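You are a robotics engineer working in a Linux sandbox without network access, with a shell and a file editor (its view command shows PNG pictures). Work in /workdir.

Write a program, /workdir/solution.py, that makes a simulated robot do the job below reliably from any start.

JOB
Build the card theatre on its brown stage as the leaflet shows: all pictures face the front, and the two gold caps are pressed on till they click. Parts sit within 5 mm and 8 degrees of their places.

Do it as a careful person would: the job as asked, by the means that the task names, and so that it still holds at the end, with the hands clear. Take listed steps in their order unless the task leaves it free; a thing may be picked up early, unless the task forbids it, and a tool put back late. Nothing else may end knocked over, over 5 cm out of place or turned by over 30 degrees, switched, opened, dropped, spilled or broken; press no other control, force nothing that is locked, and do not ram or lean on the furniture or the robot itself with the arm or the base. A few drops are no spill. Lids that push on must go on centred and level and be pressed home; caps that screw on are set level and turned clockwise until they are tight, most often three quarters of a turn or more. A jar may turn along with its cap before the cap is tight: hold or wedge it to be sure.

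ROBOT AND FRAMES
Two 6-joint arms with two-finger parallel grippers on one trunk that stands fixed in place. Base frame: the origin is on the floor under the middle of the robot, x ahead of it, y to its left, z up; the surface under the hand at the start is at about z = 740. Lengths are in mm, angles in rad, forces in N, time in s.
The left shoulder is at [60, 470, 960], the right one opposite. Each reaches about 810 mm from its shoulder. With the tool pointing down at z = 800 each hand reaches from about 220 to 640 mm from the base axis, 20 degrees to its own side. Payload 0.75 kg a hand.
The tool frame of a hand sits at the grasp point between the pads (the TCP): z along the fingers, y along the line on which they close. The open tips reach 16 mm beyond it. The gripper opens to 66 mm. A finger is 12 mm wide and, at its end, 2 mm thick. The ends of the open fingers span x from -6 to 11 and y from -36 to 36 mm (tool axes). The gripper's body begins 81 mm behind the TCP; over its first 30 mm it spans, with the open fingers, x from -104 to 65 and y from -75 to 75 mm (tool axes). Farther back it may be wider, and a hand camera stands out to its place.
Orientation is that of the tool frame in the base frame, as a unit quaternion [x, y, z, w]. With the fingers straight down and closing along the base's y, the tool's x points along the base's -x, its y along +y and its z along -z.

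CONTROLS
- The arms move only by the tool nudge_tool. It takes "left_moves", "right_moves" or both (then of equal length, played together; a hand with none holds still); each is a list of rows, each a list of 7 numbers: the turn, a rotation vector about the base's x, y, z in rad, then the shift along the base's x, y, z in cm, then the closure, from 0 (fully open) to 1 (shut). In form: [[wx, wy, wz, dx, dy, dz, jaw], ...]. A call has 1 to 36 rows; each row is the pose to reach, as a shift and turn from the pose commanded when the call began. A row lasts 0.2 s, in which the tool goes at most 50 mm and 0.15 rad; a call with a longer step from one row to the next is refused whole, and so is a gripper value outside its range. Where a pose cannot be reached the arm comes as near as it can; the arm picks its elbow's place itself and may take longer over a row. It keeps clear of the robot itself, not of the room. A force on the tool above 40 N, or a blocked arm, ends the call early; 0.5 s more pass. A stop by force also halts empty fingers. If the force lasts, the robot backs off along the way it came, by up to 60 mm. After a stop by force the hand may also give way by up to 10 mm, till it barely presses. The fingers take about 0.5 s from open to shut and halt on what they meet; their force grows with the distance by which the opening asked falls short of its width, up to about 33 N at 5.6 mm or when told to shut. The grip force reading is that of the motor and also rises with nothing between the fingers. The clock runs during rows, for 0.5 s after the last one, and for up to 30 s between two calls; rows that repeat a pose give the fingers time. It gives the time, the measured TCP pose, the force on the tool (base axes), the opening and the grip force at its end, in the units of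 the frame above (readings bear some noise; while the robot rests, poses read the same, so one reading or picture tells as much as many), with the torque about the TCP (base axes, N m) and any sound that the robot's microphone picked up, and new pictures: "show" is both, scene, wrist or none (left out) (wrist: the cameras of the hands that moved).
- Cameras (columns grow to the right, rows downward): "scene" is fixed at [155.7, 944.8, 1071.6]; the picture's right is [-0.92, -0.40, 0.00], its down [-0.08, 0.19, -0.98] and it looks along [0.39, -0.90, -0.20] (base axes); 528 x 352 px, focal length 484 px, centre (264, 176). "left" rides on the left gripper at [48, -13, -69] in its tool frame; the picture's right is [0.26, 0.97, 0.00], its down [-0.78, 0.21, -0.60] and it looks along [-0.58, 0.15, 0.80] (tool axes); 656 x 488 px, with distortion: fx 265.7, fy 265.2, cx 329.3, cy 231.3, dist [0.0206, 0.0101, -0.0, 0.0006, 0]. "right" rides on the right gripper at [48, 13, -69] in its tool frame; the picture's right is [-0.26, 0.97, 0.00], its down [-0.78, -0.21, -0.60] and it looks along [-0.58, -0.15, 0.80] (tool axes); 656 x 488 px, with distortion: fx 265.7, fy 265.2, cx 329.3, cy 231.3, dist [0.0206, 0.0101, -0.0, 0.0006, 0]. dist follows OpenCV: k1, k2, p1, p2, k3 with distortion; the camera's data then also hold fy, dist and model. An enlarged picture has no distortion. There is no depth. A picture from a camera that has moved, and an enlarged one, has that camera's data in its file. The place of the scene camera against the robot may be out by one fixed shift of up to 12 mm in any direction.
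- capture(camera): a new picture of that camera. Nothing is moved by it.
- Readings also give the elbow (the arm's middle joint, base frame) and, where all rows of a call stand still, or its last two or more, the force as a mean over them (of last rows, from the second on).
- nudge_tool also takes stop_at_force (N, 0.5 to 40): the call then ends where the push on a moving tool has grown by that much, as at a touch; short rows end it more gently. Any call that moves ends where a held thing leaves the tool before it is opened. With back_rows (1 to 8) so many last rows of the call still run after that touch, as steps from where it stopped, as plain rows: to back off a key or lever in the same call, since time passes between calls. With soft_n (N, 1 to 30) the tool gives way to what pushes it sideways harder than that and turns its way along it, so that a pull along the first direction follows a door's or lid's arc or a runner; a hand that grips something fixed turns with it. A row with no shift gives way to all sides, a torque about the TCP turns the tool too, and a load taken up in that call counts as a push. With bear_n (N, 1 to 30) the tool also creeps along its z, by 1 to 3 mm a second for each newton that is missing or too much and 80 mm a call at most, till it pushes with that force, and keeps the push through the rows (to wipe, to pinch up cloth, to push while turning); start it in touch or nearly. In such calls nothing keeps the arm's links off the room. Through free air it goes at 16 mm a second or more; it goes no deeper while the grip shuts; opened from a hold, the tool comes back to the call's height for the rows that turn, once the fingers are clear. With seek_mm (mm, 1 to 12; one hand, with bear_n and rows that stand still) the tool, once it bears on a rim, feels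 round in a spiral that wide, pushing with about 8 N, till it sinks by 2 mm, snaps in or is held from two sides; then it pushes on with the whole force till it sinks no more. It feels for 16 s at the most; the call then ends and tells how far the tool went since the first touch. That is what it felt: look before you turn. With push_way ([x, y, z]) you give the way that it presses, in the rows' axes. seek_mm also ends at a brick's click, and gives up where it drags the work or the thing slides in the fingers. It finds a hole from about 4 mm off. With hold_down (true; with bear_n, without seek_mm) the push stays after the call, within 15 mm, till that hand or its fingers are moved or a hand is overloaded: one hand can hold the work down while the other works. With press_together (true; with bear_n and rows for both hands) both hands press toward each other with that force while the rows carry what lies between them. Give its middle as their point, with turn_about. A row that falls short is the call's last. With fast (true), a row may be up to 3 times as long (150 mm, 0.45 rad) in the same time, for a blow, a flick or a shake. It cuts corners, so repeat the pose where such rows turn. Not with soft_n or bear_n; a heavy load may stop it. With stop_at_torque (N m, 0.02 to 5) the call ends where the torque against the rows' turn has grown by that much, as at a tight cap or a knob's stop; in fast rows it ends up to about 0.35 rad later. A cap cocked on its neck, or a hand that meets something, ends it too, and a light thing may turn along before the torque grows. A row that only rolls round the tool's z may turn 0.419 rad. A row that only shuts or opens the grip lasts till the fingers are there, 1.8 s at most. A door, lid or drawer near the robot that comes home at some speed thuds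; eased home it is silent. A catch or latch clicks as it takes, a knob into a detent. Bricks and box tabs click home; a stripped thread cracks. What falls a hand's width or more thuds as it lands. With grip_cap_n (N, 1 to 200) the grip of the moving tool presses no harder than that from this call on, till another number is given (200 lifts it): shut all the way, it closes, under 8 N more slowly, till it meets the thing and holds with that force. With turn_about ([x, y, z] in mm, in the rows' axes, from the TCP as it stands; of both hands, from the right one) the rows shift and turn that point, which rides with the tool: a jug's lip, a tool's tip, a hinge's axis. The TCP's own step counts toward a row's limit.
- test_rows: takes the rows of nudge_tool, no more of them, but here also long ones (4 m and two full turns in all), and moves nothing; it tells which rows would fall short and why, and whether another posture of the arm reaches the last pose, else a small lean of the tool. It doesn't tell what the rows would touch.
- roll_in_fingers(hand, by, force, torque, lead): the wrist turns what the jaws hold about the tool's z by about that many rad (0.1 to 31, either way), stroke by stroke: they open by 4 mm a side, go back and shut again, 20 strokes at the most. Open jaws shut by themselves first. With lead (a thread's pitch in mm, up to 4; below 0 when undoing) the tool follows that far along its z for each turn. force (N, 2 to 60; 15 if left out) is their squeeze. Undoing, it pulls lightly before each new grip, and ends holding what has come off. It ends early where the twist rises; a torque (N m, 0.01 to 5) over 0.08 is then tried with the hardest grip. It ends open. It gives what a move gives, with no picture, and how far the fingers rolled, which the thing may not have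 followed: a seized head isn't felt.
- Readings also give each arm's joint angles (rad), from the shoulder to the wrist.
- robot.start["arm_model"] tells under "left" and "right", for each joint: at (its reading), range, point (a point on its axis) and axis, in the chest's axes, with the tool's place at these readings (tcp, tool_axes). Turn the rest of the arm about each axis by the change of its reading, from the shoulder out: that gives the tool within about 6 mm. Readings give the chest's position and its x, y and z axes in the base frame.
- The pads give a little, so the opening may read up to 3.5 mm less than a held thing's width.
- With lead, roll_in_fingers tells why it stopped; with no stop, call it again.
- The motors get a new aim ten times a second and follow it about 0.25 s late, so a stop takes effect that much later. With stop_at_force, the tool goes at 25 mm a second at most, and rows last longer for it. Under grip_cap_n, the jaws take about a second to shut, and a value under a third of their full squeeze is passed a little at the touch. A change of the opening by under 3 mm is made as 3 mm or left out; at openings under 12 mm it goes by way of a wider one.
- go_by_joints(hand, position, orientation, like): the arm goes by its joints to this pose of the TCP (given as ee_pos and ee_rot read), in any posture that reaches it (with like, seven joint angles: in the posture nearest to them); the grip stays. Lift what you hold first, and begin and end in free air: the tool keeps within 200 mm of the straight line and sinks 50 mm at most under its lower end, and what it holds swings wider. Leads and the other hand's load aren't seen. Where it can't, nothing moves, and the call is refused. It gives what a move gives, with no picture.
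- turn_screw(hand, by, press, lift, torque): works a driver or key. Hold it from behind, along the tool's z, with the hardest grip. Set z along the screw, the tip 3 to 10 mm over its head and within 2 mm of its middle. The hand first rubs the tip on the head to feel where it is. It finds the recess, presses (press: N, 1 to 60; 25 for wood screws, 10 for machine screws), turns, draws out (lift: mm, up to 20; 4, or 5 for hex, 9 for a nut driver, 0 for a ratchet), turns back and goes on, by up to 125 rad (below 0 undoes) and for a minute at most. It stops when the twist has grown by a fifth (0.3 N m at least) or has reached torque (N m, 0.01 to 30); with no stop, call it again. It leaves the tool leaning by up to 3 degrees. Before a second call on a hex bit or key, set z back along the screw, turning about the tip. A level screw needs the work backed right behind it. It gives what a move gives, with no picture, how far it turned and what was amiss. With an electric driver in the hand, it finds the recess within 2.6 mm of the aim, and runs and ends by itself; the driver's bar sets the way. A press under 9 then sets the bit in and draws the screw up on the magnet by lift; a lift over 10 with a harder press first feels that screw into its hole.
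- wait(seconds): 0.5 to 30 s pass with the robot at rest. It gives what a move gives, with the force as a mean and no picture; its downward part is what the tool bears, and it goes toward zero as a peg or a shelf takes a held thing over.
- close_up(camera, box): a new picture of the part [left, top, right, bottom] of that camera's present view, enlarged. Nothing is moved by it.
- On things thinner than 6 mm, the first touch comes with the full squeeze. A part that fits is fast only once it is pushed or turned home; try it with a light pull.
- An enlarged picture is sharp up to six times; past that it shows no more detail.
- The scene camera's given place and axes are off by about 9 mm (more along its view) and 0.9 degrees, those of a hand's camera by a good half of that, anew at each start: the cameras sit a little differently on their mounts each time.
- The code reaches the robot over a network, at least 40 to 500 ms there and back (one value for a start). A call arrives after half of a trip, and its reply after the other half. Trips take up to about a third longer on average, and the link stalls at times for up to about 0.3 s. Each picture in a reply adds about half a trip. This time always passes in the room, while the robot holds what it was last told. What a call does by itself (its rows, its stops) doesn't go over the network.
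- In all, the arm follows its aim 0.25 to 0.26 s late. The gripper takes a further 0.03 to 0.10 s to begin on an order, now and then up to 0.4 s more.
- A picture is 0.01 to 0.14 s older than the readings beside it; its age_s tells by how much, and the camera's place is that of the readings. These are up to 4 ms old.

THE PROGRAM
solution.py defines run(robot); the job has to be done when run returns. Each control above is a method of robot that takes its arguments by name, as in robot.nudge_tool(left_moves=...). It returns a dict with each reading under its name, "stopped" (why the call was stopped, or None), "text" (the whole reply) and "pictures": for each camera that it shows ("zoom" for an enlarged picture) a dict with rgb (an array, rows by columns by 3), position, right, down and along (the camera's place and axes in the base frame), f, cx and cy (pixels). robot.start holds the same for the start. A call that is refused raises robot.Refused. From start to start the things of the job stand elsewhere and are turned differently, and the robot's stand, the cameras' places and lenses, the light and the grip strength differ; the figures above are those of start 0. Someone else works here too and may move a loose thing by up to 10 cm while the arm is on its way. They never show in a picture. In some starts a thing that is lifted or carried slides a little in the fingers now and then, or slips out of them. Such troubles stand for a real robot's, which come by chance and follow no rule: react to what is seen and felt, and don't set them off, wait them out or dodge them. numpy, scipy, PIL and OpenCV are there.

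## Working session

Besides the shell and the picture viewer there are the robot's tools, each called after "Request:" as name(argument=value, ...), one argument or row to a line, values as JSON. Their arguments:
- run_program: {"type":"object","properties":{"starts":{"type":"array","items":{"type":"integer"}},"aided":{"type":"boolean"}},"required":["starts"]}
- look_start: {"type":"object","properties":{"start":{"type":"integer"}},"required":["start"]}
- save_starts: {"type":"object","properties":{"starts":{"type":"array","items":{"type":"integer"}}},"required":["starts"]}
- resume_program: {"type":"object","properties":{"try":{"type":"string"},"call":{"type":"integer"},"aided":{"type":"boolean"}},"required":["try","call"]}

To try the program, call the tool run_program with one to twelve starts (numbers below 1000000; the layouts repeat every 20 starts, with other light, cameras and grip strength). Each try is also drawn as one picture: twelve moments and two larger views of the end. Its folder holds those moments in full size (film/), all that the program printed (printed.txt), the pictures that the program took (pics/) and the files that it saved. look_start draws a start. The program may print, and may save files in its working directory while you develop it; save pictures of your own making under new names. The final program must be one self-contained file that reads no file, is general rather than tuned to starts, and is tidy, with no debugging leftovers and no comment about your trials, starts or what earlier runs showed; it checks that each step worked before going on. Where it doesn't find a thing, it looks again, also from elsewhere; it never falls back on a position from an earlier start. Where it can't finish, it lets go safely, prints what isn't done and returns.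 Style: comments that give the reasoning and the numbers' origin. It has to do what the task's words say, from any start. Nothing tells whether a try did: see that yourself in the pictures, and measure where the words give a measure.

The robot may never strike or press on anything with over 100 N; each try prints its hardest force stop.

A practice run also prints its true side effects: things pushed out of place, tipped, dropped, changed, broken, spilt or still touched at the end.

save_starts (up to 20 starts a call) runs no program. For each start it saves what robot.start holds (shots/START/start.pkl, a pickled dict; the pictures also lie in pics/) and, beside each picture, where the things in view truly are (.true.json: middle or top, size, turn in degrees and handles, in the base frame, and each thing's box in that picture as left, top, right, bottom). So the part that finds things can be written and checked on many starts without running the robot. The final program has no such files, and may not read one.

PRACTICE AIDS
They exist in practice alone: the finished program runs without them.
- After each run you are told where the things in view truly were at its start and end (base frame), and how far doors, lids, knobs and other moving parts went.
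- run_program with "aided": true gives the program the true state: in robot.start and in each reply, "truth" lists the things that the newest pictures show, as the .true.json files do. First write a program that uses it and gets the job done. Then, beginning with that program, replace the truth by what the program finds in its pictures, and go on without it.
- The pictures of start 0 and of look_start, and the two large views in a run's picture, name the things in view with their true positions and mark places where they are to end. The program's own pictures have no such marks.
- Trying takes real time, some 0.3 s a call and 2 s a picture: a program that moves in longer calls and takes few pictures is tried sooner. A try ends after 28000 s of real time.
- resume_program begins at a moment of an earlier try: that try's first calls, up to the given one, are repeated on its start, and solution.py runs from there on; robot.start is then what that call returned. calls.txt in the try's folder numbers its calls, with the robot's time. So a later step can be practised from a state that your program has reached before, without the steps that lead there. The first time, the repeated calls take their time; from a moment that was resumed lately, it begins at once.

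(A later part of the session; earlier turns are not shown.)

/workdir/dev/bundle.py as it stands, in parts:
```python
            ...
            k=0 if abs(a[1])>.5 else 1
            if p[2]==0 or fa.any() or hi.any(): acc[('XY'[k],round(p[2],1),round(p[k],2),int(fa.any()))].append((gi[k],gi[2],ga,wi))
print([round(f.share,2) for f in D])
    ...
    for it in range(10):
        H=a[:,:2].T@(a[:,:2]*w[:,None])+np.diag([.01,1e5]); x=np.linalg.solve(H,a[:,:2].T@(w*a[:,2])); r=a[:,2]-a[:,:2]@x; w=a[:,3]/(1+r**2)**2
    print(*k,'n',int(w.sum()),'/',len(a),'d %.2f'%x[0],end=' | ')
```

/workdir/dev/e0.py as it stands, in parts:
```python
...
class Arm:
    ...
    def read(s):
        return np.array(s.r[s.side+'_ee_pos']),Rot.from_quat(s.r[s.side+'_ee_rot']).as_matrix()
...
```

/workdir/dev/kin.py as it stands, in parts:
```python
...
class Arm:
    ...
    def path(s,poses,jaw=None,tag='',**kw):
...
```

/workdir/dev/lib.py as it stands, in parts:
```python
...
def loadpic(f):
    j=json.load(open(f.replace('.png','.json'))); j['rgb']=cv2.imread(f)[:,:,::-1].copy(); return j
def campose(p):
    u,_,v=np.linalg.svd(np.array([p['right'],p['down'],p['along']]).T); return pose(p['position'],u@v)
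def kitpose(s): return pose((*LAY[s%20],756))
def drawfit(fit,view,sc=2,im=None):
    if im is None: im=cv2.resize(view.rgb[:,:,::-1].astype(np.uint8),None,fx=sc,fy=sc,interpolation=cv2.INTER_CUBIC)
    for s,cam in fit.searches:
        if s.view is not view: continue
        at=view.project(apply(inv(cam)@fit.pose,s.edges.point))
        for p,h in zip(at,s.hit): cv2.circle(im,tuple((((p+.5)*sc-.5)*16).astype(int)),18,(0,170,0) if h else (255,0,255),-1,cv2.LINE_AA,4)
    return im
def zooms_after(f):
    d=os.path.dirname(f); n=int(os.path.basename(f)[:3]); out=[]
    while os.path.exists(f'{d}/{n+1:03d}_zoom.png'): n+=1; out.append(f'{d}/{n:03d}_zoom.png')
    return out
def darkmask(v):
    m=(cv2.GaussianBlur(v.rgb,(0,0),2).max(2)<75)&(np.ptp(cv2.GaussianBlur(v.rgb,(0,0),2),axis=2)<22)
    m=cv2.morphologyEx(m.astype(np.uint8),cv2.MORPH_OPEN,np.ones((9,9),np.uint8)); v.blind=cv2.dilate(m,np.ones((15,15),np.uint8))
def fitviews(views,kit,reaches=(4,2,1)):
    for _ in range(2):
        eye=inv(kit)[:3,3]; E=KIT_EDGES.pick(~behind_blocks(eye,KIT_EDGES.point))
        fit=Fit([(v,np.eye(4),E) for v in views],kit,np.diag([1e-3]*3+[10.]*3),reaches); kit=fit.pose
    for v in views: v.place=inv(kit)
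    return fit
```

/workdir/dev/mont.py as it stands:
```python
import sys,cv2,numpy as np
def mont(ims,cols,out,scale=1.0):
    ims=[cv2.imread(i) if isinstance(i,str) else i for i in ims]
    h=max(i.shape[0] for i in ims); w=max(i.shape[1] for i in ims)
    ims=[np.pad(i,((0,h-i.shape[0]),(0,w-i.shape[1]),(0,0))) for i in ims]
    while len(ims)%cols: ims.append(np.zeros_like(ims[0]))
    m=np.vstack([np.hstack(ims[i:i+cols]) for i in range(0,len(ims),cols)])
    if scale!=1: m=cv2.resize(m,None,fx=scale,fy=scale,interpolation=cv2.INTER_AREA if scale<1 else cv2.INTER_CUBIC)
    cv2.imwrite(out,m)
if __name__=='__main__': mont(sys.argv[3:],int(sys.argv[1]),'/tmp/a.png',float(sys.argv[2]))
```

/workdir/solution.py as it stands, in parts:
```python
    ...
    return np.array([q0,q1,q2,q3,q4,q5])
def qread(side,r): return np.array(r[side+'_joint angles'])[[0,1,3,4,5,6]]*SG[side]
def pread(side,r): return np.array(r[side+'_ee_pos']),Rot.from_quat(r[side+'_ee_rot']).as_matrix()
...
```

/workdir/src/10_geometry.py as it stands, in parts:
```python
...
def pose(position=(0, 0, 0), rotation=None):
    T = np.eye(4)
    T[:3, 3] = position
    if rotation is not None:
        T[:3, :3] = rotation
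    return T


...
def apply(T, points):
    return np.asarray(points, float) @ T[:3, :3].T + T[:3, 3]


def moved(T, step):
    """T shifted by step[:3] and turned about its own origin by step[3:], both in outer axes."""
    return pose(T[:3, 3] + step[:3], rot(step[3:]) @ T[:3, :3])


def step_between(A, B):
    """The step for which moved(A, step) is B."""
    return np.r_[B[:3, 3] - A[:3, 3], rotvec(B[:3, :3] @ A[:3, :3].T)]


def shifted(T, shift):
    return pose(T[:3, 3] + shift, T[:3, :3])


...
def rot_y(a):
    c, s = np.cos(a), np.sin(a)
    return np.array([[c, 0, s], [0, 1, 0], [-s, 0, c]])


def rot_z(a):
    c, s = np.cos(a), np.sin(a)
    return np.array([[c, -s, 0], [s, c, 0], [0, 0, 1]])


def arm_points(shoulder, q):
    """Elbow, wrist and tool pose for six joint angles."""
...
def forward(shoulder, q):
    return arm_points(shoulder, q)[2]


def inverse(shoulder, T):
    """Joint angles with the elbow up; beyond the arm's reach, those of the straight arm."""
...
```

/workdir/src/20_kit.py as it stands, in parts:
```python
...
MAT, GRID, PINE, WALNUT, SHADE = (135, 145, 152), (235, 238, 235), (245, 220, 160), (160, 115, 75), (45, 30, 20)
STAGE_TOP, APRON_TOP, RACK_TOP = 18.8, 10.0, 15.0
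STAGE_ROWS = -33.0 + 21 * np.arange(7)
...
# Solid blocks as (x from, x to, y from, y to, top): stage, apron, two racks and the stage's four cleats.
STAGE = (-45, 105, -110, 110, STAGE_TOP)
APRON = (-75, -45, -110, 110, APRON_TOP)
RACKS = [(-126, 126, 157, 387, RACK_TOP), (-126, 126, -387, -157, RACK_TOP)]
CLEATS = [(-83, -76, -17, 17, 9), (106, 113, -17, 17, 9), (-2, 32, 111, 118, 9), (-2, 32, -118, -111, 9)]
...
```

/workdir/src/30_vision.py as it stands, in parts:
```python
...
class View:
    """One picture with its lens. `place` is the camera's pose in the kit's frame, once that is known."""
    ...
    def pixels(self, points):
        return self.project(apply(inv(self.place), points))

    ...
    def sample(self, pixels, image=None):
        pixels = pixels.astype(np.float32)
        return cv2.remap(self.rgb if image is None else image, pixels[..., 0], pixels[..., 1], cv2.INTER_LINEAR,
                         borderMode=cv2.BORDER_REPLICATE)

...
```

```bash
cd /workdir && sed -i 's/18.8, 10.0, 15.0/18.8, 10.0, 15.7/; s/^STAGE = (-45, 105, -110, 110/STAGE = (-45, 104.4, -109.4, 109.4/; s/(-126, 126, 157, 387, RACK_TOP), (-126, 126, -387, -157/(-125.3, 125.3, 157, 387, RACK_TOP), (-125.3, 125.3, -387, -157/' src/20_kit.py && cat > /tmp/t.py <<'E'
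exec(open('/workdir/dev/lib.py').read())
rng=np.random.default_rng(0); out={}; ims=[]
for f in ['020_left','033_left','047_left','077_right','090_right','104_right']:
    f='runs/011_start6/pics/'+f+'.png'; p=loadpic(f); v=View(p); darkmask(v)
    kit=inv(campose(p))@kitpose(6); best=None
    for t in range(60):
        k=inv(moved(inv(kit),np.r_[rng.normal(0,4,3),rng.normal(0,.04,3)])) if t<40 else inv(moved(inv(best.pose),np.r_[rng.normal(0,4,3),rng.normal(0,.015,3)]))
        fit=fitviews([v],k,(12,6,3))
        if best is None or fit.found*fit.share>best.found*best.share: best=fit
    views=[v]+[View(loadpic(g)) for g in zooms_after(f)]
    for u in views: darkmask(u)
    fit=fitviews(views,best.pose); out[f]=fit.pose
    print(f,len(views),fit.found,fit.share,step_between(inv(kit),inv(fit.pose)),inv(fit.pose)[:3,3])
    ims.append(drawfit(fit,v,1.5)[:400][::-1,::-1])
mont(ims,2,'/tmp/a.png'); pickle.dump(out,open('dev/poses11.pkl','wb'))
E
rm /tmp/a.png; python3 /tmp/t.py
```

```text
runs/011_start6/pics/020_left.png 3 1713 0.8347953216374269 [ 8.93 -3.69 -2.31  0.02 -0.02 -0.03] [-251.97  271.61  198.29]
runs/011_start6/pics/033_left.png 9 1735 0.5764119601328903 [ 9.98 -7.12 -1.1   0.02 -0.01 -0.03] [-218.52  267.28  103.5 ]
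runs/011_start6/pics/047_left.png 9 288 0.41260744985673353 [-108.46  -64.68  -59.2     0.17   -0.39    0.23] [-195.76  210.82  109.7 ]
runs/011_start6/pics/077_right.png 3 897 0.8016085790884718 [-8.32 -7.43 -2.41  0.02  0.04 -0.03] [-270.32 -282.43  198.39]
runs/011_start6/pics/090_right.png 9 1201 0.4817488969113518 [-4.83 -9.25 -3.51  0.01  0.03 -0.04] [-235.33 -284.25  100.79]
runs/011_start6/pics/104_right.png 9 412 0.4624017957351291 [-7.49 -9.48 -2.58  0.04  0.03 -0.03] [ -92.79 -286.18  165.62]
```

View /tmp/a.png

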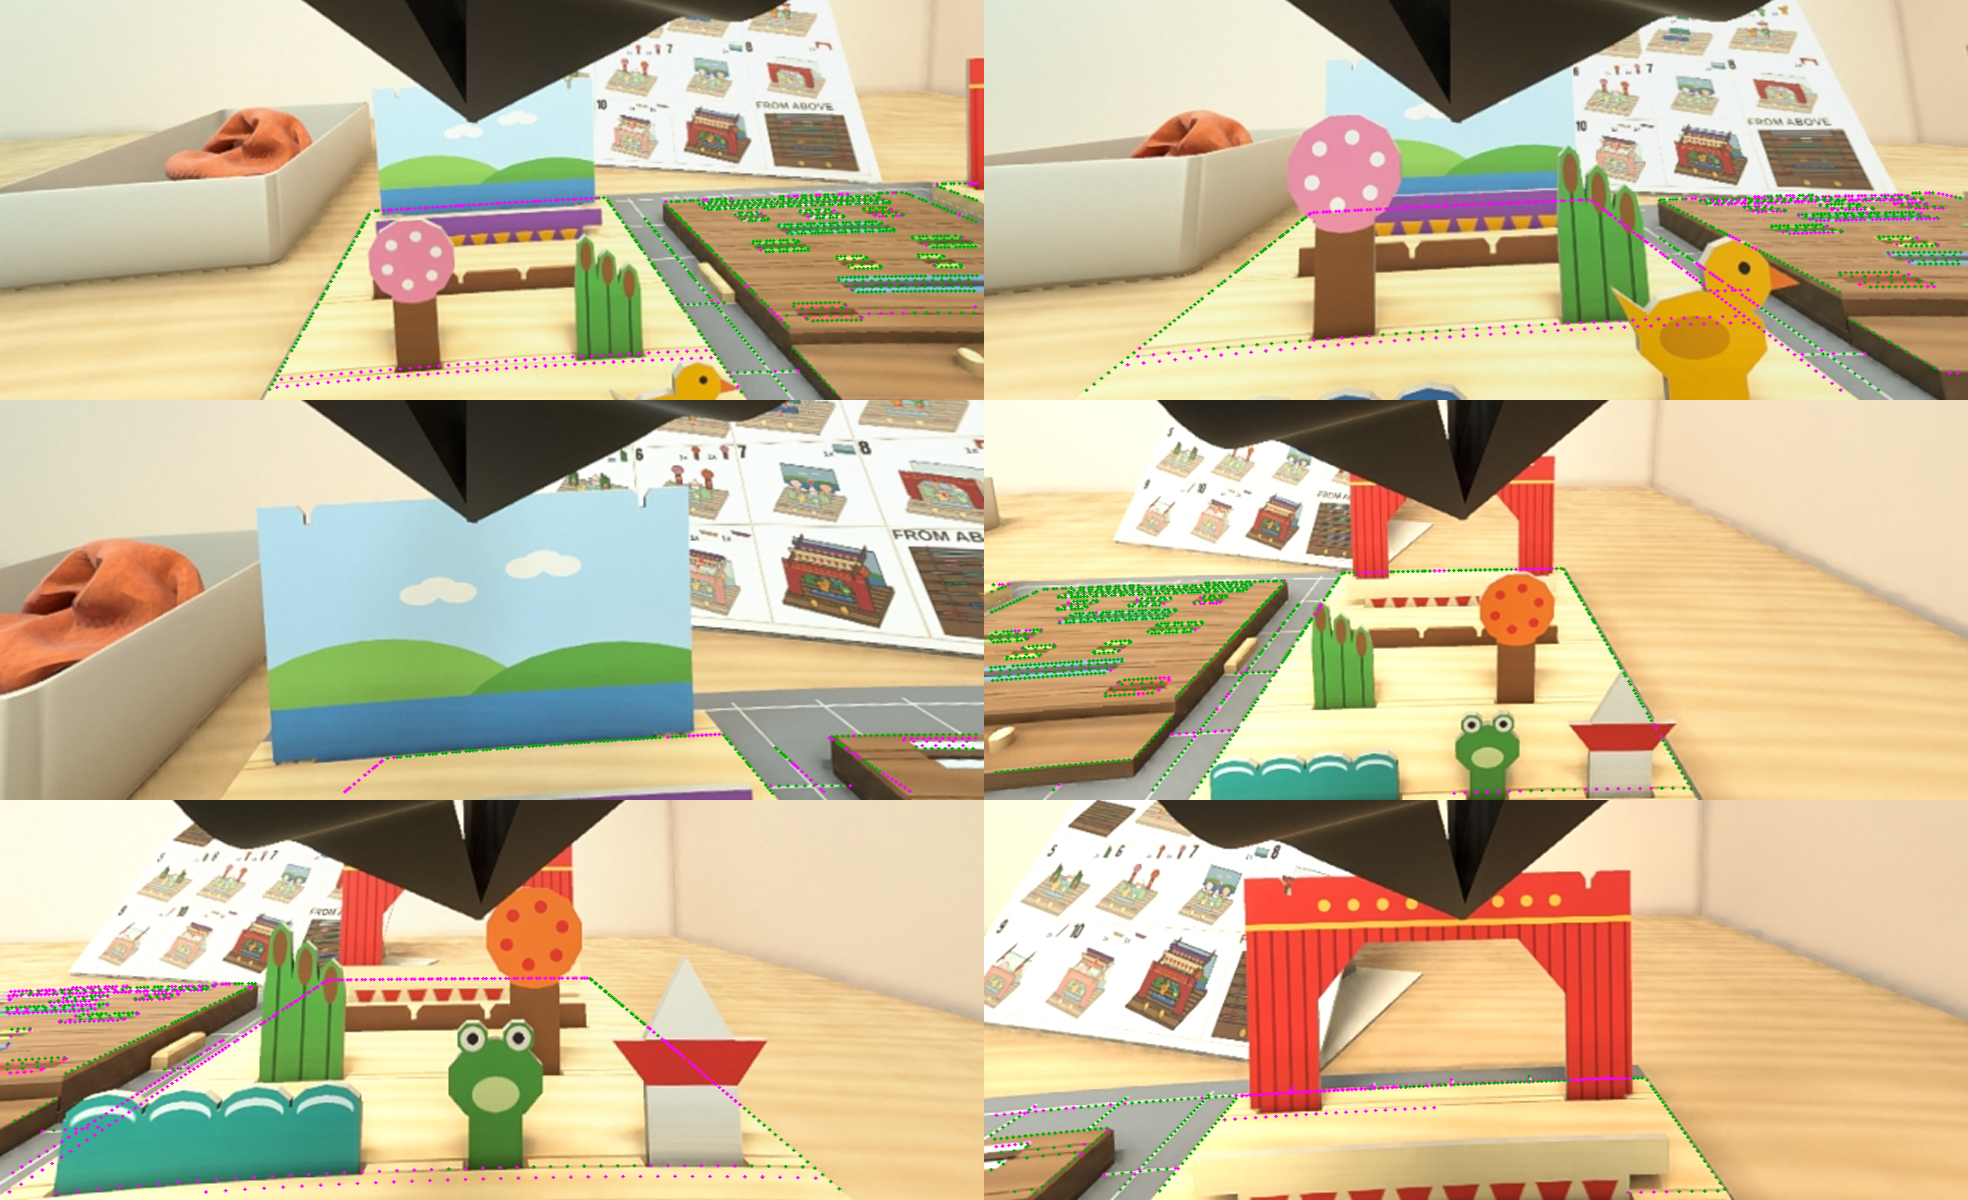

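```bash
cd /workdir && cat >> dev/lib.py <<'E'
def rectify(views,T,u0,u1,v0,v1,sc=8,grid=True,x=-1):
    """card frame: y left, z up; image columns run along -y (u = -y)"""
    U,V=np.meshgrid(np.arange(u0,u1,1/sc),np.arange(v1,v0,-1/sc)); pts=apply(T,np.stack([x+0*U,-U,V],-1)); im=np.zeros(U.shape+(3,),np.float32)
    for v in views:
        px=v.pixels(pts); m=((px>0)&(px<v.size-1)).all(-1); im[m]=v.sample(px)[m]
    im=im[:,:,::-1].astype(np.uint8).copy()
    if grid:
        for u in range(int(np.ceil(u0/5))*5,int(u1),5):
            for w in range(int(np.ceil(v0/5))*5,int(v1),5):
                cv2.circle(im,(round((u-u0)*sc),round((v1-w)*sc)),2 if u%10==0 and w%10==0 else 1,(255,0,0),-1)
            if u%10==0: cv2.putText(im,str(u),(round((u-u0)*sc)-10,12),0,.45,(0,0,0),1)
        for w in range(0,int(v1),10): cv2.putText(im,str(w),(0,round((v1-w)*sc)+4),0,.45,(0,0,0),1)
    return im
def hcat(ims):
    h=max(i.shape[0] for i in ims); return np.hstack([np.pad(i,((0,h-i.shape[0]),(0,2),(0,0))) for i in ims])
def vcat(ims):
    w=max(i.shape[1] for i in ims); return np.vstack([np.pad(i,((0,2),(0,w-i.shape[1]),(0,0))) for i in ims])
E
cat > /tmp/t.py <<'E'
exec(open('/workdir/dev/lib.py').read())
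P=pickle.load(open('dev/poses11.pkl','rb')); V={}
for f,k in P.items():
    vs=[View(loadpic(g)) for g in [f]+zooms_after(f)]
    for v in vs: v.place=inv(k)
    V[os.path.basename(f)[:3]]=vs
def R(n,x,y,w,h,lean=0,sc=8): return rectify(V[n],pose((x,y,4),rot_y(lean*DEG)),-w/2-4,w/2+4,8,h+4,sc)
cv2.imwrite('/tmp/a.png',vcat([hcat([R('033',-110,204,49,61),R('090',-110,-292,29,55),R('090',-110,-352,48,74),R('090',-55,-212,34,80),R('033',-55,312,42,95,-2)]),
 hcat([R('090',-110,-212,80,38),vcat([R('077',0,-272,156,27,sc=6),R('020',55,272,180,38,sc=6)])])]))
E
rm /tmp/a.png; python3 /tmp/t.py
```

```text
(no output)
```

View /tmp/a.png

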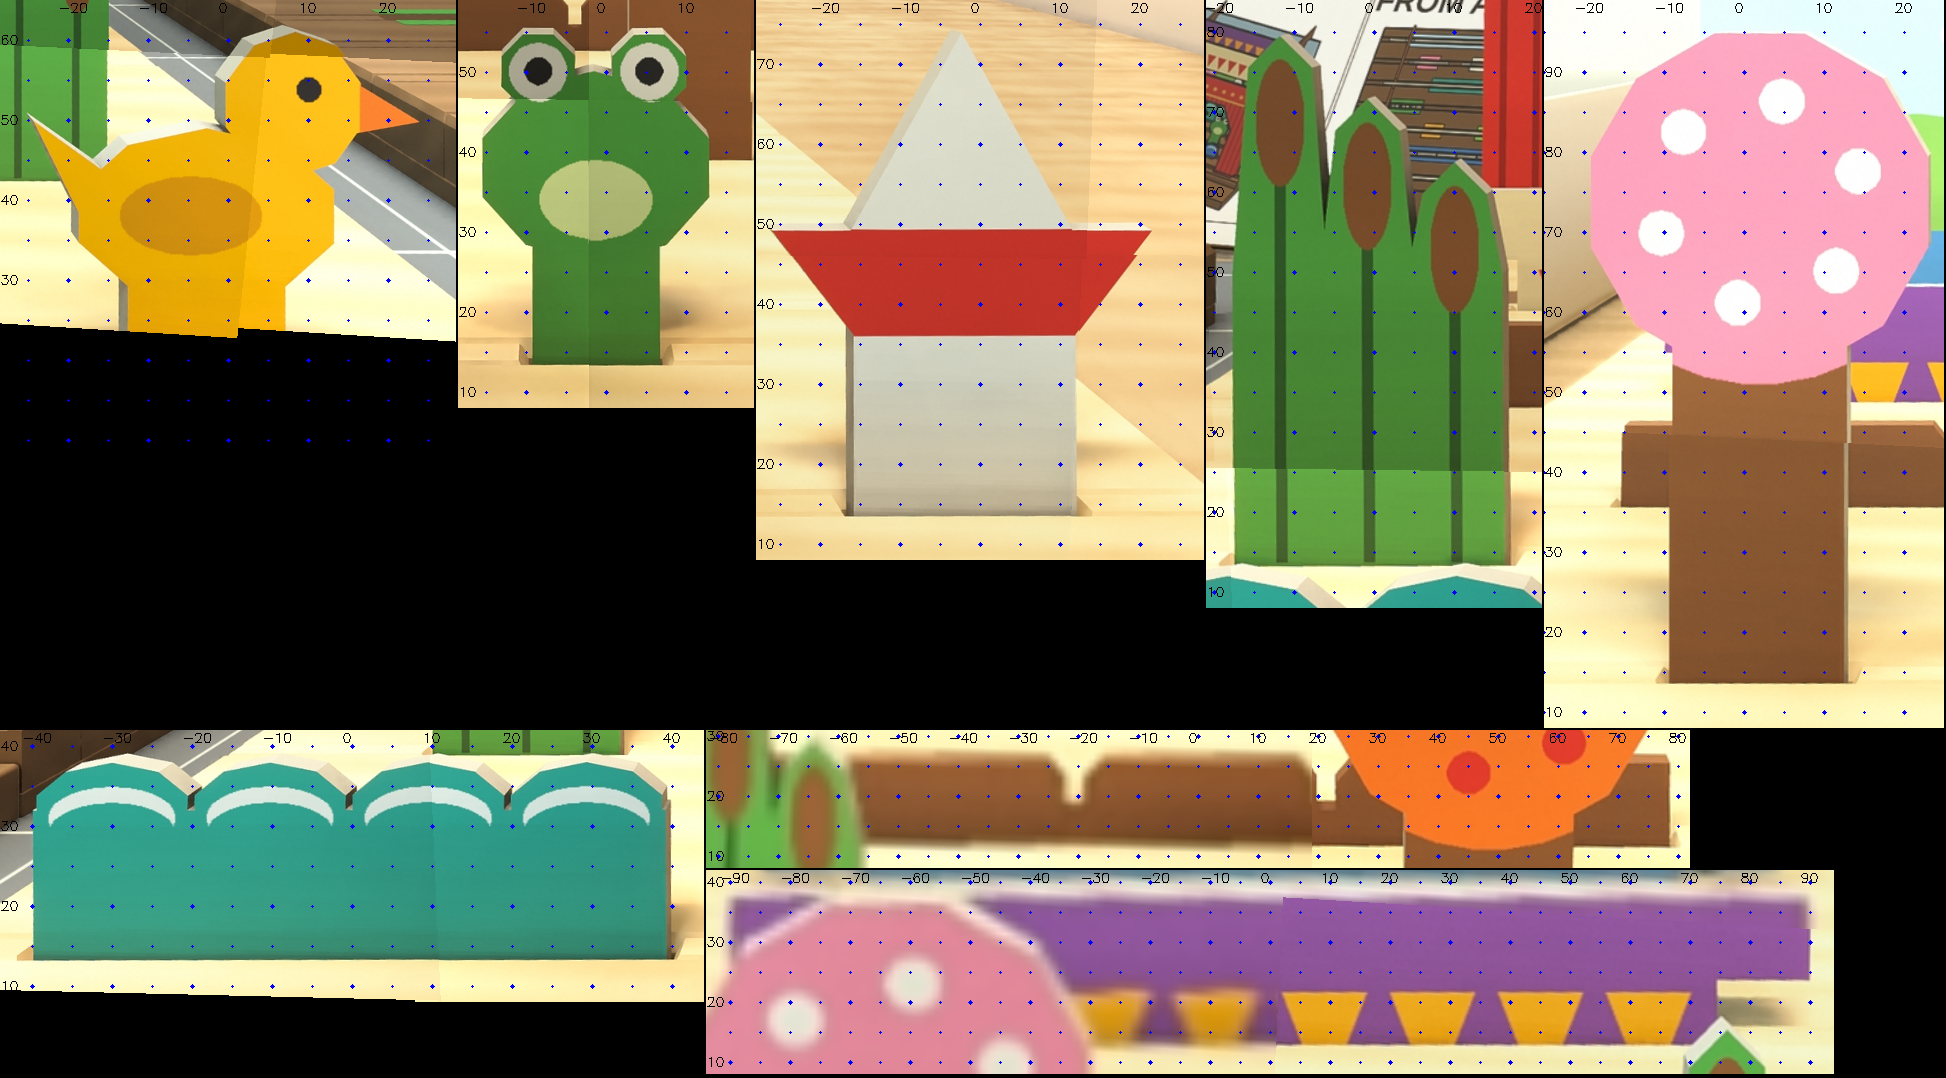

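```bash
cd /workdir && sed -i 's/18.8, 10.0, 15.7/18.8, 10.0, 18.81/; s/(-125.3, 125.3, 157, 387, RACK_TOP), (-125.3, 125.3, -387, -157/(-124, 124, 157, 387, RACK_TOP), (-124, 124, -387, -157/' src/20_kit.py && python3 - <<'E'
import pickle
a=pickle.load(open('/workdir/dev/poses.pkl','rb')); b=pickle.load(open('/workdir/dev/poses11.pkl','rb'))
a.update({k:v for k,v in b.items() if '047' not in k}); pickle.dump(a,open('/workdir/dev/poses.pkl','wb'))
E
sed -i 's/if p\[2\]==0 or fa.any() or hi.any()/if p[2]==RACK_TOP or fa.any() or hi.any()/; s/np.diag(\[.01,1e5\])/np.diag([.01,.5])/; s/.d %.2f.%x\[0\]/x/' dev/bundle.py; python3 dev/bundle.py
```

```text
[[ 0.1  -0.01  0.01  0.  ]
 [ 0.   -0.   -0.    0.18]
 [ 0.13 -0.16 -0.03 -1.18]] [[0.02 0.02 0.02 0.  ]
 [0.   0.   0.   0.03]
 [0.04 0.03 0.02 0.07]] 9289.042130220234 0.1541148295019567
[0.81, 0.86, 0.97, 0.85, 0.93, 0.76, 0.84, 0.94, 0.91, 0.8, 0.63, 0.33, 0.52, 0.56]
X 10.0 -75.0 0 n 105 / 256 [-0.07 -0.07] | X 10.0 -75.0 1 n 13 / 32 [ 0.22 -0.17] | X 18.8 -124.0 0 n 48 / 62 [-0.45 -1.89] | X 18.8 -124.0 1 n 11 / 38 [-0.04  0.  ] | X 18.8 -112.15 0 n 12 / 115 [ 0.35 -0.4 ] | X 18.8 -107.85 0 n 19 / 129 [ 0.3  -0.38] | X 18.8 -57.15 0 n 71 / 299 [-0.01 -0.24] | X 18.8 -52.85 0 n 105 / 299 [-0.05 -0.9 ] | X 18.8 -2.15 0 n 39 / 383 [-0.31  0.57] | X 18.8 2.15 0 n 36 / 388 [-0.19 -0.43] | X 18.8 52.85 0 n 32 / 334 [-0.15  0.14] | X 18.8 57.15 0 n 28 / 347 [-0.15 -0.13] | X 18.8 104.4 0 n 229 / 643 [-0.08 -0.28] | X 18.8 107.85 0 n 29 / 151 [-0.31  0.3 ] | X 18.8 112.15 0 n 26 / 120 [-0.15 -0.06] | X 18.8 124.0 0 n 86 / 418 [-0.24 -0.02] | Y 10.0 -110.0 0 n 13 / 22 [0.18 0.24] | Y 10.0 -110.0 1 n 5 / 14 [-0.33 -0.01] | Y 10.0 110.0 0 n 3 / 21 [0.69 0.16] | Y 10.0 110.0 1 n 12 / 26 [0.22 0.26] | Y 18.8 -387.0 0 n 132 / 359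 [0.11 0.02] | Y 18.8 -157.0 0 n 74 / 218 [-0.13  0.06] | Y 18.8 -157.0 1 n 62 / 127 [0.19 0.93] | Y 18.8 -109.4 0 n 47 / 142 [ 0.06 -0.73] | Y 18.8 -109.4 1 n 68 / 158 [-0.93  0.56] | Y 18.8 109.4 0 n 60 / 168 [ 0.28 -0.47] | Y 18.8 109.4 1 n 103 / 198 [-0.3   0.06] | Y 18.8 157.0 1 n 75 / 165 [-0.37  0.5 ] | Y 18.8 387.0 0 n 104 / 186 [-0.11  0.07] | 
```

```bash
cd /workdir && sed -i 's/18.8, 10.0, 18.81/18.8, 10.0, 18.3/' src/20_kit.py && cat > dev/build.sh <<'E'
#!/bin/bash
# dev/build.sh [extra.py ...]: src modules + extra files -> solution.py
cd /workdir && cat src/*.py "$@" > solution.py && python3 -m py_compile solution.py && rm -rf __pycache__ && wc -l solution.py
E
chmod +x dev/build.sh
cat > dev/e1.py <<'E'
import pickle
np.set_printoptions(precision=1,suppress=True,linewidth=200)
SG={'left':np.array([-1,1,1,-1,1,-1.]),'right':np.ones(6)}
class A:
    def __init__(s,robot,side):
        s.robot=robot; s.side=side; s.sh=np.array([60,470 if side=='left' else -470,960.]); s.r=robot.start; s.log=[]
    def read(s): return pose(s.r[s.side+'_ee_pos'],Rotation.from_quat(s.r[s.side+'_ee_rot']).as_matrix())
    def gj(s,T):
        s.r=s.robot.go_by_joints(hand=s.side,position=T[:3,3].tolist(),orientation=Rotation.from_matrix(T[:3,:3]).as_quat().tolist(),like=s.r[s.side+'_joint angles']); s.aim=T; s.rep('gj')
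        print([l for l in s.r['text'].split('\n') if not l.startswith(('left_','right_','chest'))])
    def send(s,P,tag='',**kw):
        rows=[]
        for T in P:
            d=step_between(s.aim,T); rows.append([*map(float,d[3:]),*map(float,d[:3]/10),0.8])
        s.r=s.robot.nudge_tool(**{s.side+'_moves':rows},**kw); s.aim=P[-1]; s.rep(tag)
    def rep(s,tag):
        qa,q=inverse(s.sh,s.aim),inverse(s.sh,s.read()); s.log.append((tag,s.aim,s.read(),s.r['t']))
        print(tag,s.r['t'],'lag',(qa-q)*1e3,'pos',s.read()[:3,3],'d',step_between(s.aim,s.read())*[1,1,1,1e3,1e3,1e3])
def run(robot):
    a=A(robot,'left')
    for p,th in (((450,60,950),25),((560,60,930),30)):
        T=pose(p,rot(-th*DEG*EX)@rot_z(90*DEG)@FINGERS_DOWN)
        print('reach',np.linalg.norm(T[:3,3]-WRIST_TO_TCP*T[:3,2]-a.sh),inverse(a.sh,T)/DEG)
        a.gj(T)
        a.send([T],'hold'); a.send([T]*5,'hold')
        for ax in (EX,-EY):
            a.send([shifted(a.aim,ax*k) for k in range(2,13,2)],'run')
            for i in range(12): a.send([shifted(a.aim,ax*.3)],'step')
            a.send([shifted(a.aim,-ax*k) for k in range(2,13,2)],'back')
        for j in range(3):
            for sg in (1,-1):
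                q=inverse(a.sh,T); e=np.eye(6)[j]+np.eye(6)[j+3]
                q0=inverse(a.sh,a.aim)
                a.send([forward(a.sh,q0+(q+sg*.04*e-q0)*k/8) for k in range(1,9)],f'j{j}{sg:+d}')
E
dev/build.sh dev/e1.py
```

```text
493 solution.py
```

Request:
run_program(
  starts=[6],
)

```text
start 6: the program ran to its end; ended at 107 s after 74 calls; force stops 0; side effects: none; picture: runs/014_start6/film.png
truly, at the start (base frame, mm): blue waves card middle [390.0, 302.0, 775.0], turned -90.0 degrees; teal waves card middle [390.0, -227.0, 779.0], turned -90.0 degrees; duck figure middle [390.0, 189.0, 790.0], turned -90.0 degrees; frog figure middle [390.0, -307.0, 787.0], turned -90.0 degrees; boat figure middle [390.0, -367.0, 797.0], turned -90.0 degrees; reeds card middle [445.0, 197.0, 800.0], turned -90.0 degrees; reeds card middle [445.0, -227.0, 800.0], turned -90.0 degrees; blossom tree middle [443.0, 297.0, 808.0], turned -90.0 degrees; autumn tree middle [443.0, -327.0, 808.0], turned -90.0 degrees; backdrop middle [608.0, 257.0, 827.0], turned -90.0 degrees; curtain arch middle [613.0, -287.0, 827.0], turned -90.0 degrees; roof rail middle [500.0, 257.0, 773.0], turned -90.0 degrees; roof rail middle [500.0, -287.0, 773.0], turned -90.0 degrees; purple bunting card middle [555.0, 257.0, 779.0], turned -90.0 degrees; cream bunting card middle [555.0, -287.0, 779.0], turned -90.0 degrees; footlight cap middle [375.0, 69.0, 765.0], turned -90.0 degrees
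truly, at the end (base frame, mm): blue waves card middle [390.0, 302.0, 775.0], turned -90.0 degrees; teal waves card middle [390.0, -227.0, 779.0], turned -90.0 degrees; duck figure middle [390.0, 189.0, 790.0], turned -90.0 degrees; frog figure middle [390.0, -307.0, 787.0], turned -90.0 degrees; boat figure middle [390.0, -367.0, 797.0], turned -90.0 degrees; reeds card middle [445.0, 197.0, 800.0], turned -90.0 degrees; reeds card middle [445.0, -227.0, 800.0], turned -90.0 degrees; blossom tree middle [443.0, 297.0, 808.0], turned -90.0 degrees; autumn tree middle [443.0, -327.0, 808.0], turned -90.0 degrees; backdrop middle [608.0, 257.0, 827.0], turned -90.0 degrees; curtain arch middle [613.0, -287.0, 827.0], turned -90.0 degrees; roof rail middle [500.0, 257.0, 773.0], turned -90.0 degrees; roof rail middle [500.0, -287.0, 773.0], turned -90.0 degrees; purple bunting card middle [555.0, 257.0, 779.0], turned -90.0 degrees; cream bunting card middle [555.0, -287.0, 779.0], turned -90.0 degrees; footlight cap middle [375.0, 69.0, 765.0], turned -90.0 degrees
 117.7 -319.5   -1.4  141.3  -53.2] pos [552.2  66.3 900.9] d [-11.4   6.3 -29.1  32.3  40.6   9.6]
run 77.2 lag [   3.5   49.8 -136.9   -2.8   54.4  -20.9] pos [552.4  53.6 915.2] d [-11.2   5.6 -14.8  18.9  22.3   1.3]
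step 78.3 lag [   3.4   44.  -124.4   -3.2   47.8  -19.5] pos [552.4  53.4 915.4] d [-11.2   5.7 -14.6  19.2  21.9  -0. ]
step 79.4 lag [   3.1   42.2 -120.4   -3.3   45.7  -18.8] pos [552.4  53.3 915.5] d [-11.2   5.9 -14.5  19.2  21.9  -0. ]
step 80.4 lag [   3.9   43.5 -121.6   -3.3   46.4  -16.7] pos [552.   52.7 915.9] d [-11.6   5.6 -14.1  18.9  22.3   1.3]
step 81.5 lag [   3.9   40.2 -114.8   -3.6   42.7  -16.6] pos [551.9  52.5 915.9] d [-11.7   5.7 -14.1  19.2  21.9  -0. ]
step 82.5 lag [  3.7  19.5 -75.8  -4.1  26.6  -7.7] pos [552.5  51.9 915.2] d [-11.1   5.4 -14.8  18.9  22.3   1.3]
step 83.6 lag [  3.6  13.7 -63.7  -4.3  20.8  -5.2] pos [552.5  51.7 915.3] d [-11.1   5.5 -14.7  18.9  22.3   1.3]
step 84.6 lag [   3.7   34.4 -105.1   -5.1   41.9  -14.2] pos [552.4  51.7 915.3] d [-11.2   5.8 -14.7  18.9  19.6   2.1]
step 85.7 lag [  3.8  -0.4 -34.1  -4.8   6.8   1.5] pos [552.3  51.1 915.6] d [-11.3   5.5 -14.4  18.9  22.3   1.3]
step 86.7 lag [  3.5  -6.7 -21.4  -4.9   0.8   3.9] pos [552.3  51.  915.6] d [-11.3   5.7 -14.4  18.9  22.3   1.3]
step 87.8 lag [  3.3 -17.1   0.   -5.2  -9.3   8.4] pos [552.3  50.8 915.7] d [-11.3   5.8 -14.3  18.9  22.3   1.3]
step 88.9 lag [  3.   10.4 -55.6  -3.9  18.1  -4.1] pos [552.3  50.7 915.7] d [-11.3   6.  -14.3  17.5  21.    1.7]
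step 90.0 lag [  3.2   4.3 -41.5  -4.2  10.9  -0.5] pos [552.1  50.4 916.2] d [-11.5   6.  -13.8  17.5  21.    1.7]
back 92.0 lag [  14.2   95.6 -273.2   -3.7  121.9  -42.7] pos [548.5  57.4 901.4] d [-15.1   1.  -28.6  31.9  38.1   0. ]
j0+1 94.5 lag [  11.4  117.6 -317.6    9.2  143.   -52.8] pos [564.2  87.2 899. ] d [-15.9   0.9 -27.8  22.3  42.6  -3.3]
j0-1 97.1 lag [   6.5  122.6 -320.8   -0.   141.5  -59.6] pos [526.5  40.5 906.9] d [-12.1   5.7 -26.6  32.1  33.3   7.5]
j1+1 99.6 lag [  13.6  144.6 -309.9    3.5  140.6  -58.5] pos [537.4  64.7 894.7] d [-14.4  -0.1  -7.9   9.3  10.   -5.8]
j1-1 102.0 lag [  12.5  116.9 -318.     4.2  137.4  -58.6] pos [552.1  57.7 928.2] d [-15.1   1.7 -30.1  32.9  41.2  -4.8]
j2+1 104.6 lag [  12.4  132.  -292.3    4.2  133.5  -50.9] pos [541.6  63.4 905.4] d [-14.3   0.9 -10.8  11.7  14.   -0.6]
j2-1 107.1 lag [  11.9  128.7 -346.1    6.1  151.4  -72.2] pos [548.4  59.5 913.4] d [-15.2   1.7 -30.5  31.   39.5 -10.7]
```

```bash
cd /workdir && head -46 runs/014_start6/printed.txt
```

```text
reach 536.0562065122224 [ -39.9   32.7   66.8  -20.9   65.4 -123.6]
gj 1.8 lag [  2.8  -6.2 -23.3  -4.4  -1.9  -9.1] pos [444.7  63.3 938.1] d [ -5.3   3.3 -11.9  23.2  17.5 -12.6]
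['t: 1.8']
hold 3.3 lag [  3.1  -7.9 -20.5  -4.1   1.5  -6.4] pos [445.6  62.4 938.3] d [ -4.4   2.4 -11.7  20.5  15.3  -9.2]
hold 5.1 lag [  3.1  -7.4 -20.9  -3.7   3.4  -6.9] pos [445.8  62.2 938.5] d [ -4.2   2.2 -11.5  19.1  14.   -8.9]
run 7.1 lag [  5.8 -10.3 -17.8  -1.8  -2.1  -2.5] pos [456.2  60.8 937.8] d [ -5.8   0.8 -12.2  20.2  21.2  -9. ]
step 8.2 lag [  5.7 -15.  -10.1  -2.2  -4.8  -1.4] pos [457.4  60.1 937.6] d [ -4.9   0.1 -12.4  20.2  21.2  -9. ]
step 9.2 lag [  6.  -14.9 -10.   -2.3  -5.   -1.1] pos [457.6  60.  937.7] d [ -5.    0.  -12.3  20.2  21.2  -9. ]
step 10.3 lag [  6.1 -13.1 -13.5  -1.6  -1.4  -2.1] pos [457.8  60.  937.7] d [ -5.1   0.  -12.3  18.8  19.8  -8.7]
step 11.3 lag [  6.1 -14.6 -10.8  -2.3  -4.4  -1.1] pos [458.1  60.  937.6] d [ -5.1   0.  -12.4  20.2  21.2  -9. ]
step 12.4 lag [  6.2 -14.2 -11.2  -2.3  -4.4  -1. ] pos [458.3  60.  937.7] d [ -5.2   0.  -12.3  20.2  21.2  -9. ]
step 13.5 lag [  6.3 -12.3 -14.5  -1.7  -1.1  -1.9] pos [458.5  60.  937.8] d [ -5.3   0.  -12.2  18.8  19.8  -8.7]
step 14.6 lag [  4.1 -11.7 -14.7  -1.7  -2.1  -2.5] pos [459.5  61.  938. ] d [ -4.6   1.  -12.   19.1  20.1  -7.4]
step 15.6 lag [  4.1 -11.1 -15.8  -1.6  -1.7  -2.7] pos [459.7  61.1 938. ] d [ -4.7   1.1 -12.   19.1  20.1  -7.4]
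step 16.6 lag [  5.1 -11.1 -15.1  -4.5  -3.6  -0.4] pos [459.7  61.2 938. ] d [ -5.    1.2 -12.   21.8  20.1  -7.4]
step 17.7 lag [  5.3 -10.4 -16.3  -4.5  -3.   -0.4] pos [459.8  61.2 938. ] d [ -5.2   1.2 -12.   21.8  20.1  -7.4]
step 18.7 lag [  4.8  -9.1 -19.   -1.7  -0.3  -2.4] pos [460.   61.1 938.1] d [ -5.3   1.1 -11.9  19.1  20.1  -7.4]
step 19.8 lag [  5.8  -9.  -18.1  -4.5  -2.5  -0.1] pos [460.   61.2 938.2] d [ -5.6   1.2 -11.8  21.8  20.1  -7.4]
back 21.9 lag [ -4.6 -38.4   2.8  -2.1  -8.9  -4.1] pos [454.1  63.1 928.8] d [  0.5   3.1 -21.2  29.1  31.3  -2.6]
run 23.9 lag [ -5.6 -11.7 -15.1  -1.2  -3.9  -6.1] pos [452.7  53.1 937.8] d [ -0.9   5.1 -12.2  20.5  19.9  -1.5]
step 25.0 lag [ -5.6 -11.6 -14.9  -1.3  -4.2  -6. ] pos [452.7  52.8 937.9] d [ -0.9   5.1 -12.1  20.5  19.9  -1.5]
step 26.0 lag [ -5.9 -11.  -15.6  -1.2  -4.2  -6.4] pos [452.7  52.7 938. ] d [ -0.9   5.3 -12.   20.5  19.9  -1.5]
step 27.1 lag [ -6.3 -10.8 -16.   -1.   -4.1  -6.8] pos [452.8  52.6 938. ] d [ -0.8   5.5 -12.   20.5  19.9  -1.5]
step 28.2 lag [ -5.6 -10.6 -17.7  -1.3  -2.   -3.8] pos [452.6  52.1 937.6] d [ -1.    5.3 -12.4  20.5  20.5   1.2]
step 29.2 lag [ -5.6 -10.5 -17.4  -1.   -2.8  -6.6] pos [452.5  51.8 937.7] d [ -1.1   5.3 -12.3  20.5  19.9  -1.5]
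step 30.3 lag [ -6.2 -11.9 -11.2  -1.5  -7.5  -5.4] pos [453.1  51.4 938.8] d [ -0.5   5.2 -11.2  20.5  19.9  -1.5]
step 31.3 lag [ -5.8 -12.  -13.4  -1.3  -5.2  -5.9] pos [452.9  51.  938.1] d [ -0.7   5.1 -11.9  20.5  19.9  -1.5]
step 32.4 lag [ -5.8 -11.9 -13.2  -1.3  -5.5  -5.8] pos [452.9  50.7 938.2] d [ -0.7   5.1 -11.8  20.5  19.9  -1.5]
step 33.5 lag [ -6.2 -11.6 -13.4  -1.2  -5.7  -6.2] pos [453.   50.6 938.3] d [ -0.6   5.3 -11.7  20.5  19.9  -1.5]
step 34.5 lag [ -6.4 -13.6 -11.5  -0.7  -3.5  -5.4] pos [453.7  49.8 938. ] d [  0.1   4.8 -12.   18.8  18.9   0.2]
step 35.6 lag [ -6.6 -13.2 -11.7  -0.6  -3.6  -5.6] pos [453.7  49.6 938.1] d [  0.1   4.9 -11.9  18.8  18.9   0.2]
step 36.6 lag [ -6.1 -13.  -10.   -1.   -5.3  -4.4] pos [453.6  49.1 938.7] d [ -0.    4.7 -11.3  18.8  18.9   0.2]
back 38.7 lag [  5.  -38.1  -0.5  -5.9  -4.4   5.4] pos [450.7  56.3 927.7] d [ -2.9  -0.1 -22.3  31.8  31.3  -2.6]
j0+1 41.2 lag [  4.3 -35.1  -6.1   5.2   0.9  -2.7] pos [466.1  80.4 926.1] d [ -3.8  -1.2 -21.5  20.8  34.   -5.6]
j0-1 43.7 lag [ -5.7 -31.4  -6.5  -3.4   0.8   1.4] pos [430.5  43.3 932.6] d [  1.4   3.9 -20.1  27.5  25.9   6.6]
j1+1 46.2 lag [  5.2  -2.8 -13.4   0.1   8.4   1.4] pos [439.3  64.  920.4] d [-3.3 -0.7 -5.7  5.9  6.6 -1. ]
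j1-1 48.7 lag [  3.9 -40.   -7.   -1.8 -11.3  -0.6] pos [452.1  56.9 948.8] d [ -4.4   0.8 -26.   37.9  43.1  -8.6]
j2+1 51.1 lag [ 3.7 -5.6 -5.6 -2.3  1.4  5.2] pos [440.5  65.8 931.1] d [-2.2 -0.3 -5.1  8.3  8.1  1.1]
j2-1 53.6 lag [  3.3 -11.3 -18.   -2.1  -4.5  -4.5] pos [451.9  56.3 951. ] d [ -5.    2.  -13.2  23.   22.5  -9.2]
reach 605.4947338754366 [ -31.8   63.2   15.2  -25.2   85.2 -123.4]
gj 55.5 lag [  3.8 -17.9  -5.2  -7.7  -6.1   2.4] pos [557.2  60.5 915.8] d [ -2.8   0.5 -14.2  22.   21.2  -2.8]
['t: 55.5']
hold 56.6 lag [  4.2 -37.2  34.9  -9.9 -25.1   8.5] pos [557.4  60.4 916.1] d [ -2.6   0.4 -13.9  23.3  19.1  -5.1]
hold 58.4 lag [  3.5 -54.3  69.   -8.2 -41.1  15.3] pos [557.5  60.4 916.1] d [ -2.5   0.4 -13.9  22.   20.5  -5.5]
run 59.7 lag [ 13.6  23.  -81.2  -9.   31.7  -4.3] pos [557.7  60.6 915.5] d [-14.3   0.6 -14.5  20.6  19.9  -2.4]
step 60.8 lag [ 13.7  25.8 -87.   -8.9  34.4  -5.5] pos [557.7  60.7 915.4] d [-14.6   0.7 -14.6  20.6  19.9  -2.4]
```

```bash
cd /workdir && cat > dev/e2.py <<'E'
def fuse(s):
    r=s.r; q0=np.array(r[s.side+'_joint angles'])[[0,1,3,4,5,6]]*SG[s.side]; T=s.read()
    def res(q):
        e,w,F=arm_points(s.sh,q); return np.r_[(q-q0)/6e-4,(e-r[s.side+'_elbow'])/.3,step_between(T,F)/[.1,.1,.1,1e-3,1e-3,1e-3]]
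    r0=res(q0); J=np.array([(res(q0+1e-5*e)-r0)/1e-5 for e in np.eye(6)]).T
    q=q0-np.linalg.lstsq(J,r0,rcond=None)[0]; return q,q0,res(q)
def run(robot):
    a=A(robot,'left'); a.rep=lambda t:None; L=[]
    def gj(q):
        T=forward(a.sh,q); l=q*SG['left']
        a.r=robot.go_by_joints(hand='left',position=T[:3,3].tolist(),orientation=Rotation.from_matrix(T[:3,:3]).as_quat().tolist(),like=[l[0],l[1],0,*l[2:]]); a.aim=T
    def nd(q): a.send([forward(a.sh,q)])
    for p,th in (((450,60,950),25),((548,60,930),30)):
        T=pose(p,rot(-th*DEG*EX)@rot_z(90*DEG)@FINGERS_DOWN); q=inverse(a.sh,T)
        for name,f in (('gj',gj),('nd',nd)):
            gj(q-.04); gj(q)
            for i in range(16):
                f(q+i*.0005); qf,q0,res=fuse(a); L.append((name,a.r['t'],q,qf,q0,res,a.r['left_elbow'],a.r['left_ee_pos']))
    pickle.dump(L,open('log.pkl','wb'))
E
dev/build.sh dev/e1.py dev/e2.py
```

```text
512 solution.py
```

Request:
run_program(
  starts=[6],
)

```text
start 6: the program ran to its end; ended at 79 s after 72 calls; force stops 0; side effects: none; picture: runs/015_start6/film.png
truly, at the start (base frame, mm): blue waves card middle [390.0, 302.0, 775.0], turned -90.0 degrees; teal waves card middle [390.0, -227.0, 779.0], turned -90.0 degrees; duck figure middle [390.0, 189.0, 790.0], turned -90.0 degrees; frog figure middle [390.0, -307.0, 787.0], turned -90.0 degrees; boat figure middle [390.0, -367.0, 797.0], turned -90.0 degrees; reeds card middle [445.0, 197.0, 800.0], turned -90.0 degrees; reeds card middle [445.0, -227.0, 800.0], turned -90.0 degrees; blossom tree middle [443.0, 297.0, 808.0], turned -90.0 degrees; autumn tree middle [443.0, -327.0, 808.0], turned -90.0 degrees; backdrop middle [608.0, 257.0, 827.0], turned -90.0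 degrees; curtain arch middle [613.0, -287.0, 827.0], turned -90.0 degrees; roof rail middle [500.0, 257.0, 773.0], turned -90.0 degrees; roof rail middle [500.0, -287.0, 773.0], turned -90.0 degrees; purple bunting card middle [555.0, 257.0, 779.0], turned -90.0 degrees; cream bunting card middle [555.0, -287.0, 779.0], turned -90.0 degrees; footlight cap middle [375.0, 69.0, 765.0], turned -90.0 degrees
truly, at the end (base frame, mm): blue waves card middle [390.0, 302.0, 775.0], turned -90.0 degrees; teal waves card middle [390.0, -227.0, 779.0], turned -90.0 degrees; duck figure middle [390.0, 189.0, 790.0], turned -90.0 degrees; frog figure middle [390.0, -307.0, 787.0], turned -90.0 degrees; boat figure middle [390.0, -367.0, 797.0], turned -90.0 degrees; reeds card middle [445.0, 197.0, 800.0], turned -90.0 degrees; reeds card middle [445.0, -227.0, 800.0], turned -90.0 degrees; blossom tree middle [443.0, 297.0, 808.0], turned -90.0 degrees; autumn tree middle [443.0, -327.0, 808.0], turned -90.0 degrees; backdrop middle [608.0, 257.0, 827.0], turned -90.0 degrees; curtain arch middle [613.0, -287.0, 827.0], turned -90.0 degrees; roof rail middle [500.0, 257.0, 773.0], turned -90.0 degrees; roof rail middle [500.0, -287.0, 773.0], turned -90.0 degrees; purple bunting card middle [555.0, 257.0, 779.0], turned -90.0 degrees; cream bunting card middle [555.0, -287.0, 779.0], turned -90.0 degrees; footlight cap middle [375.0, 69.0, 765.0], turned -90.0 degrees
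```

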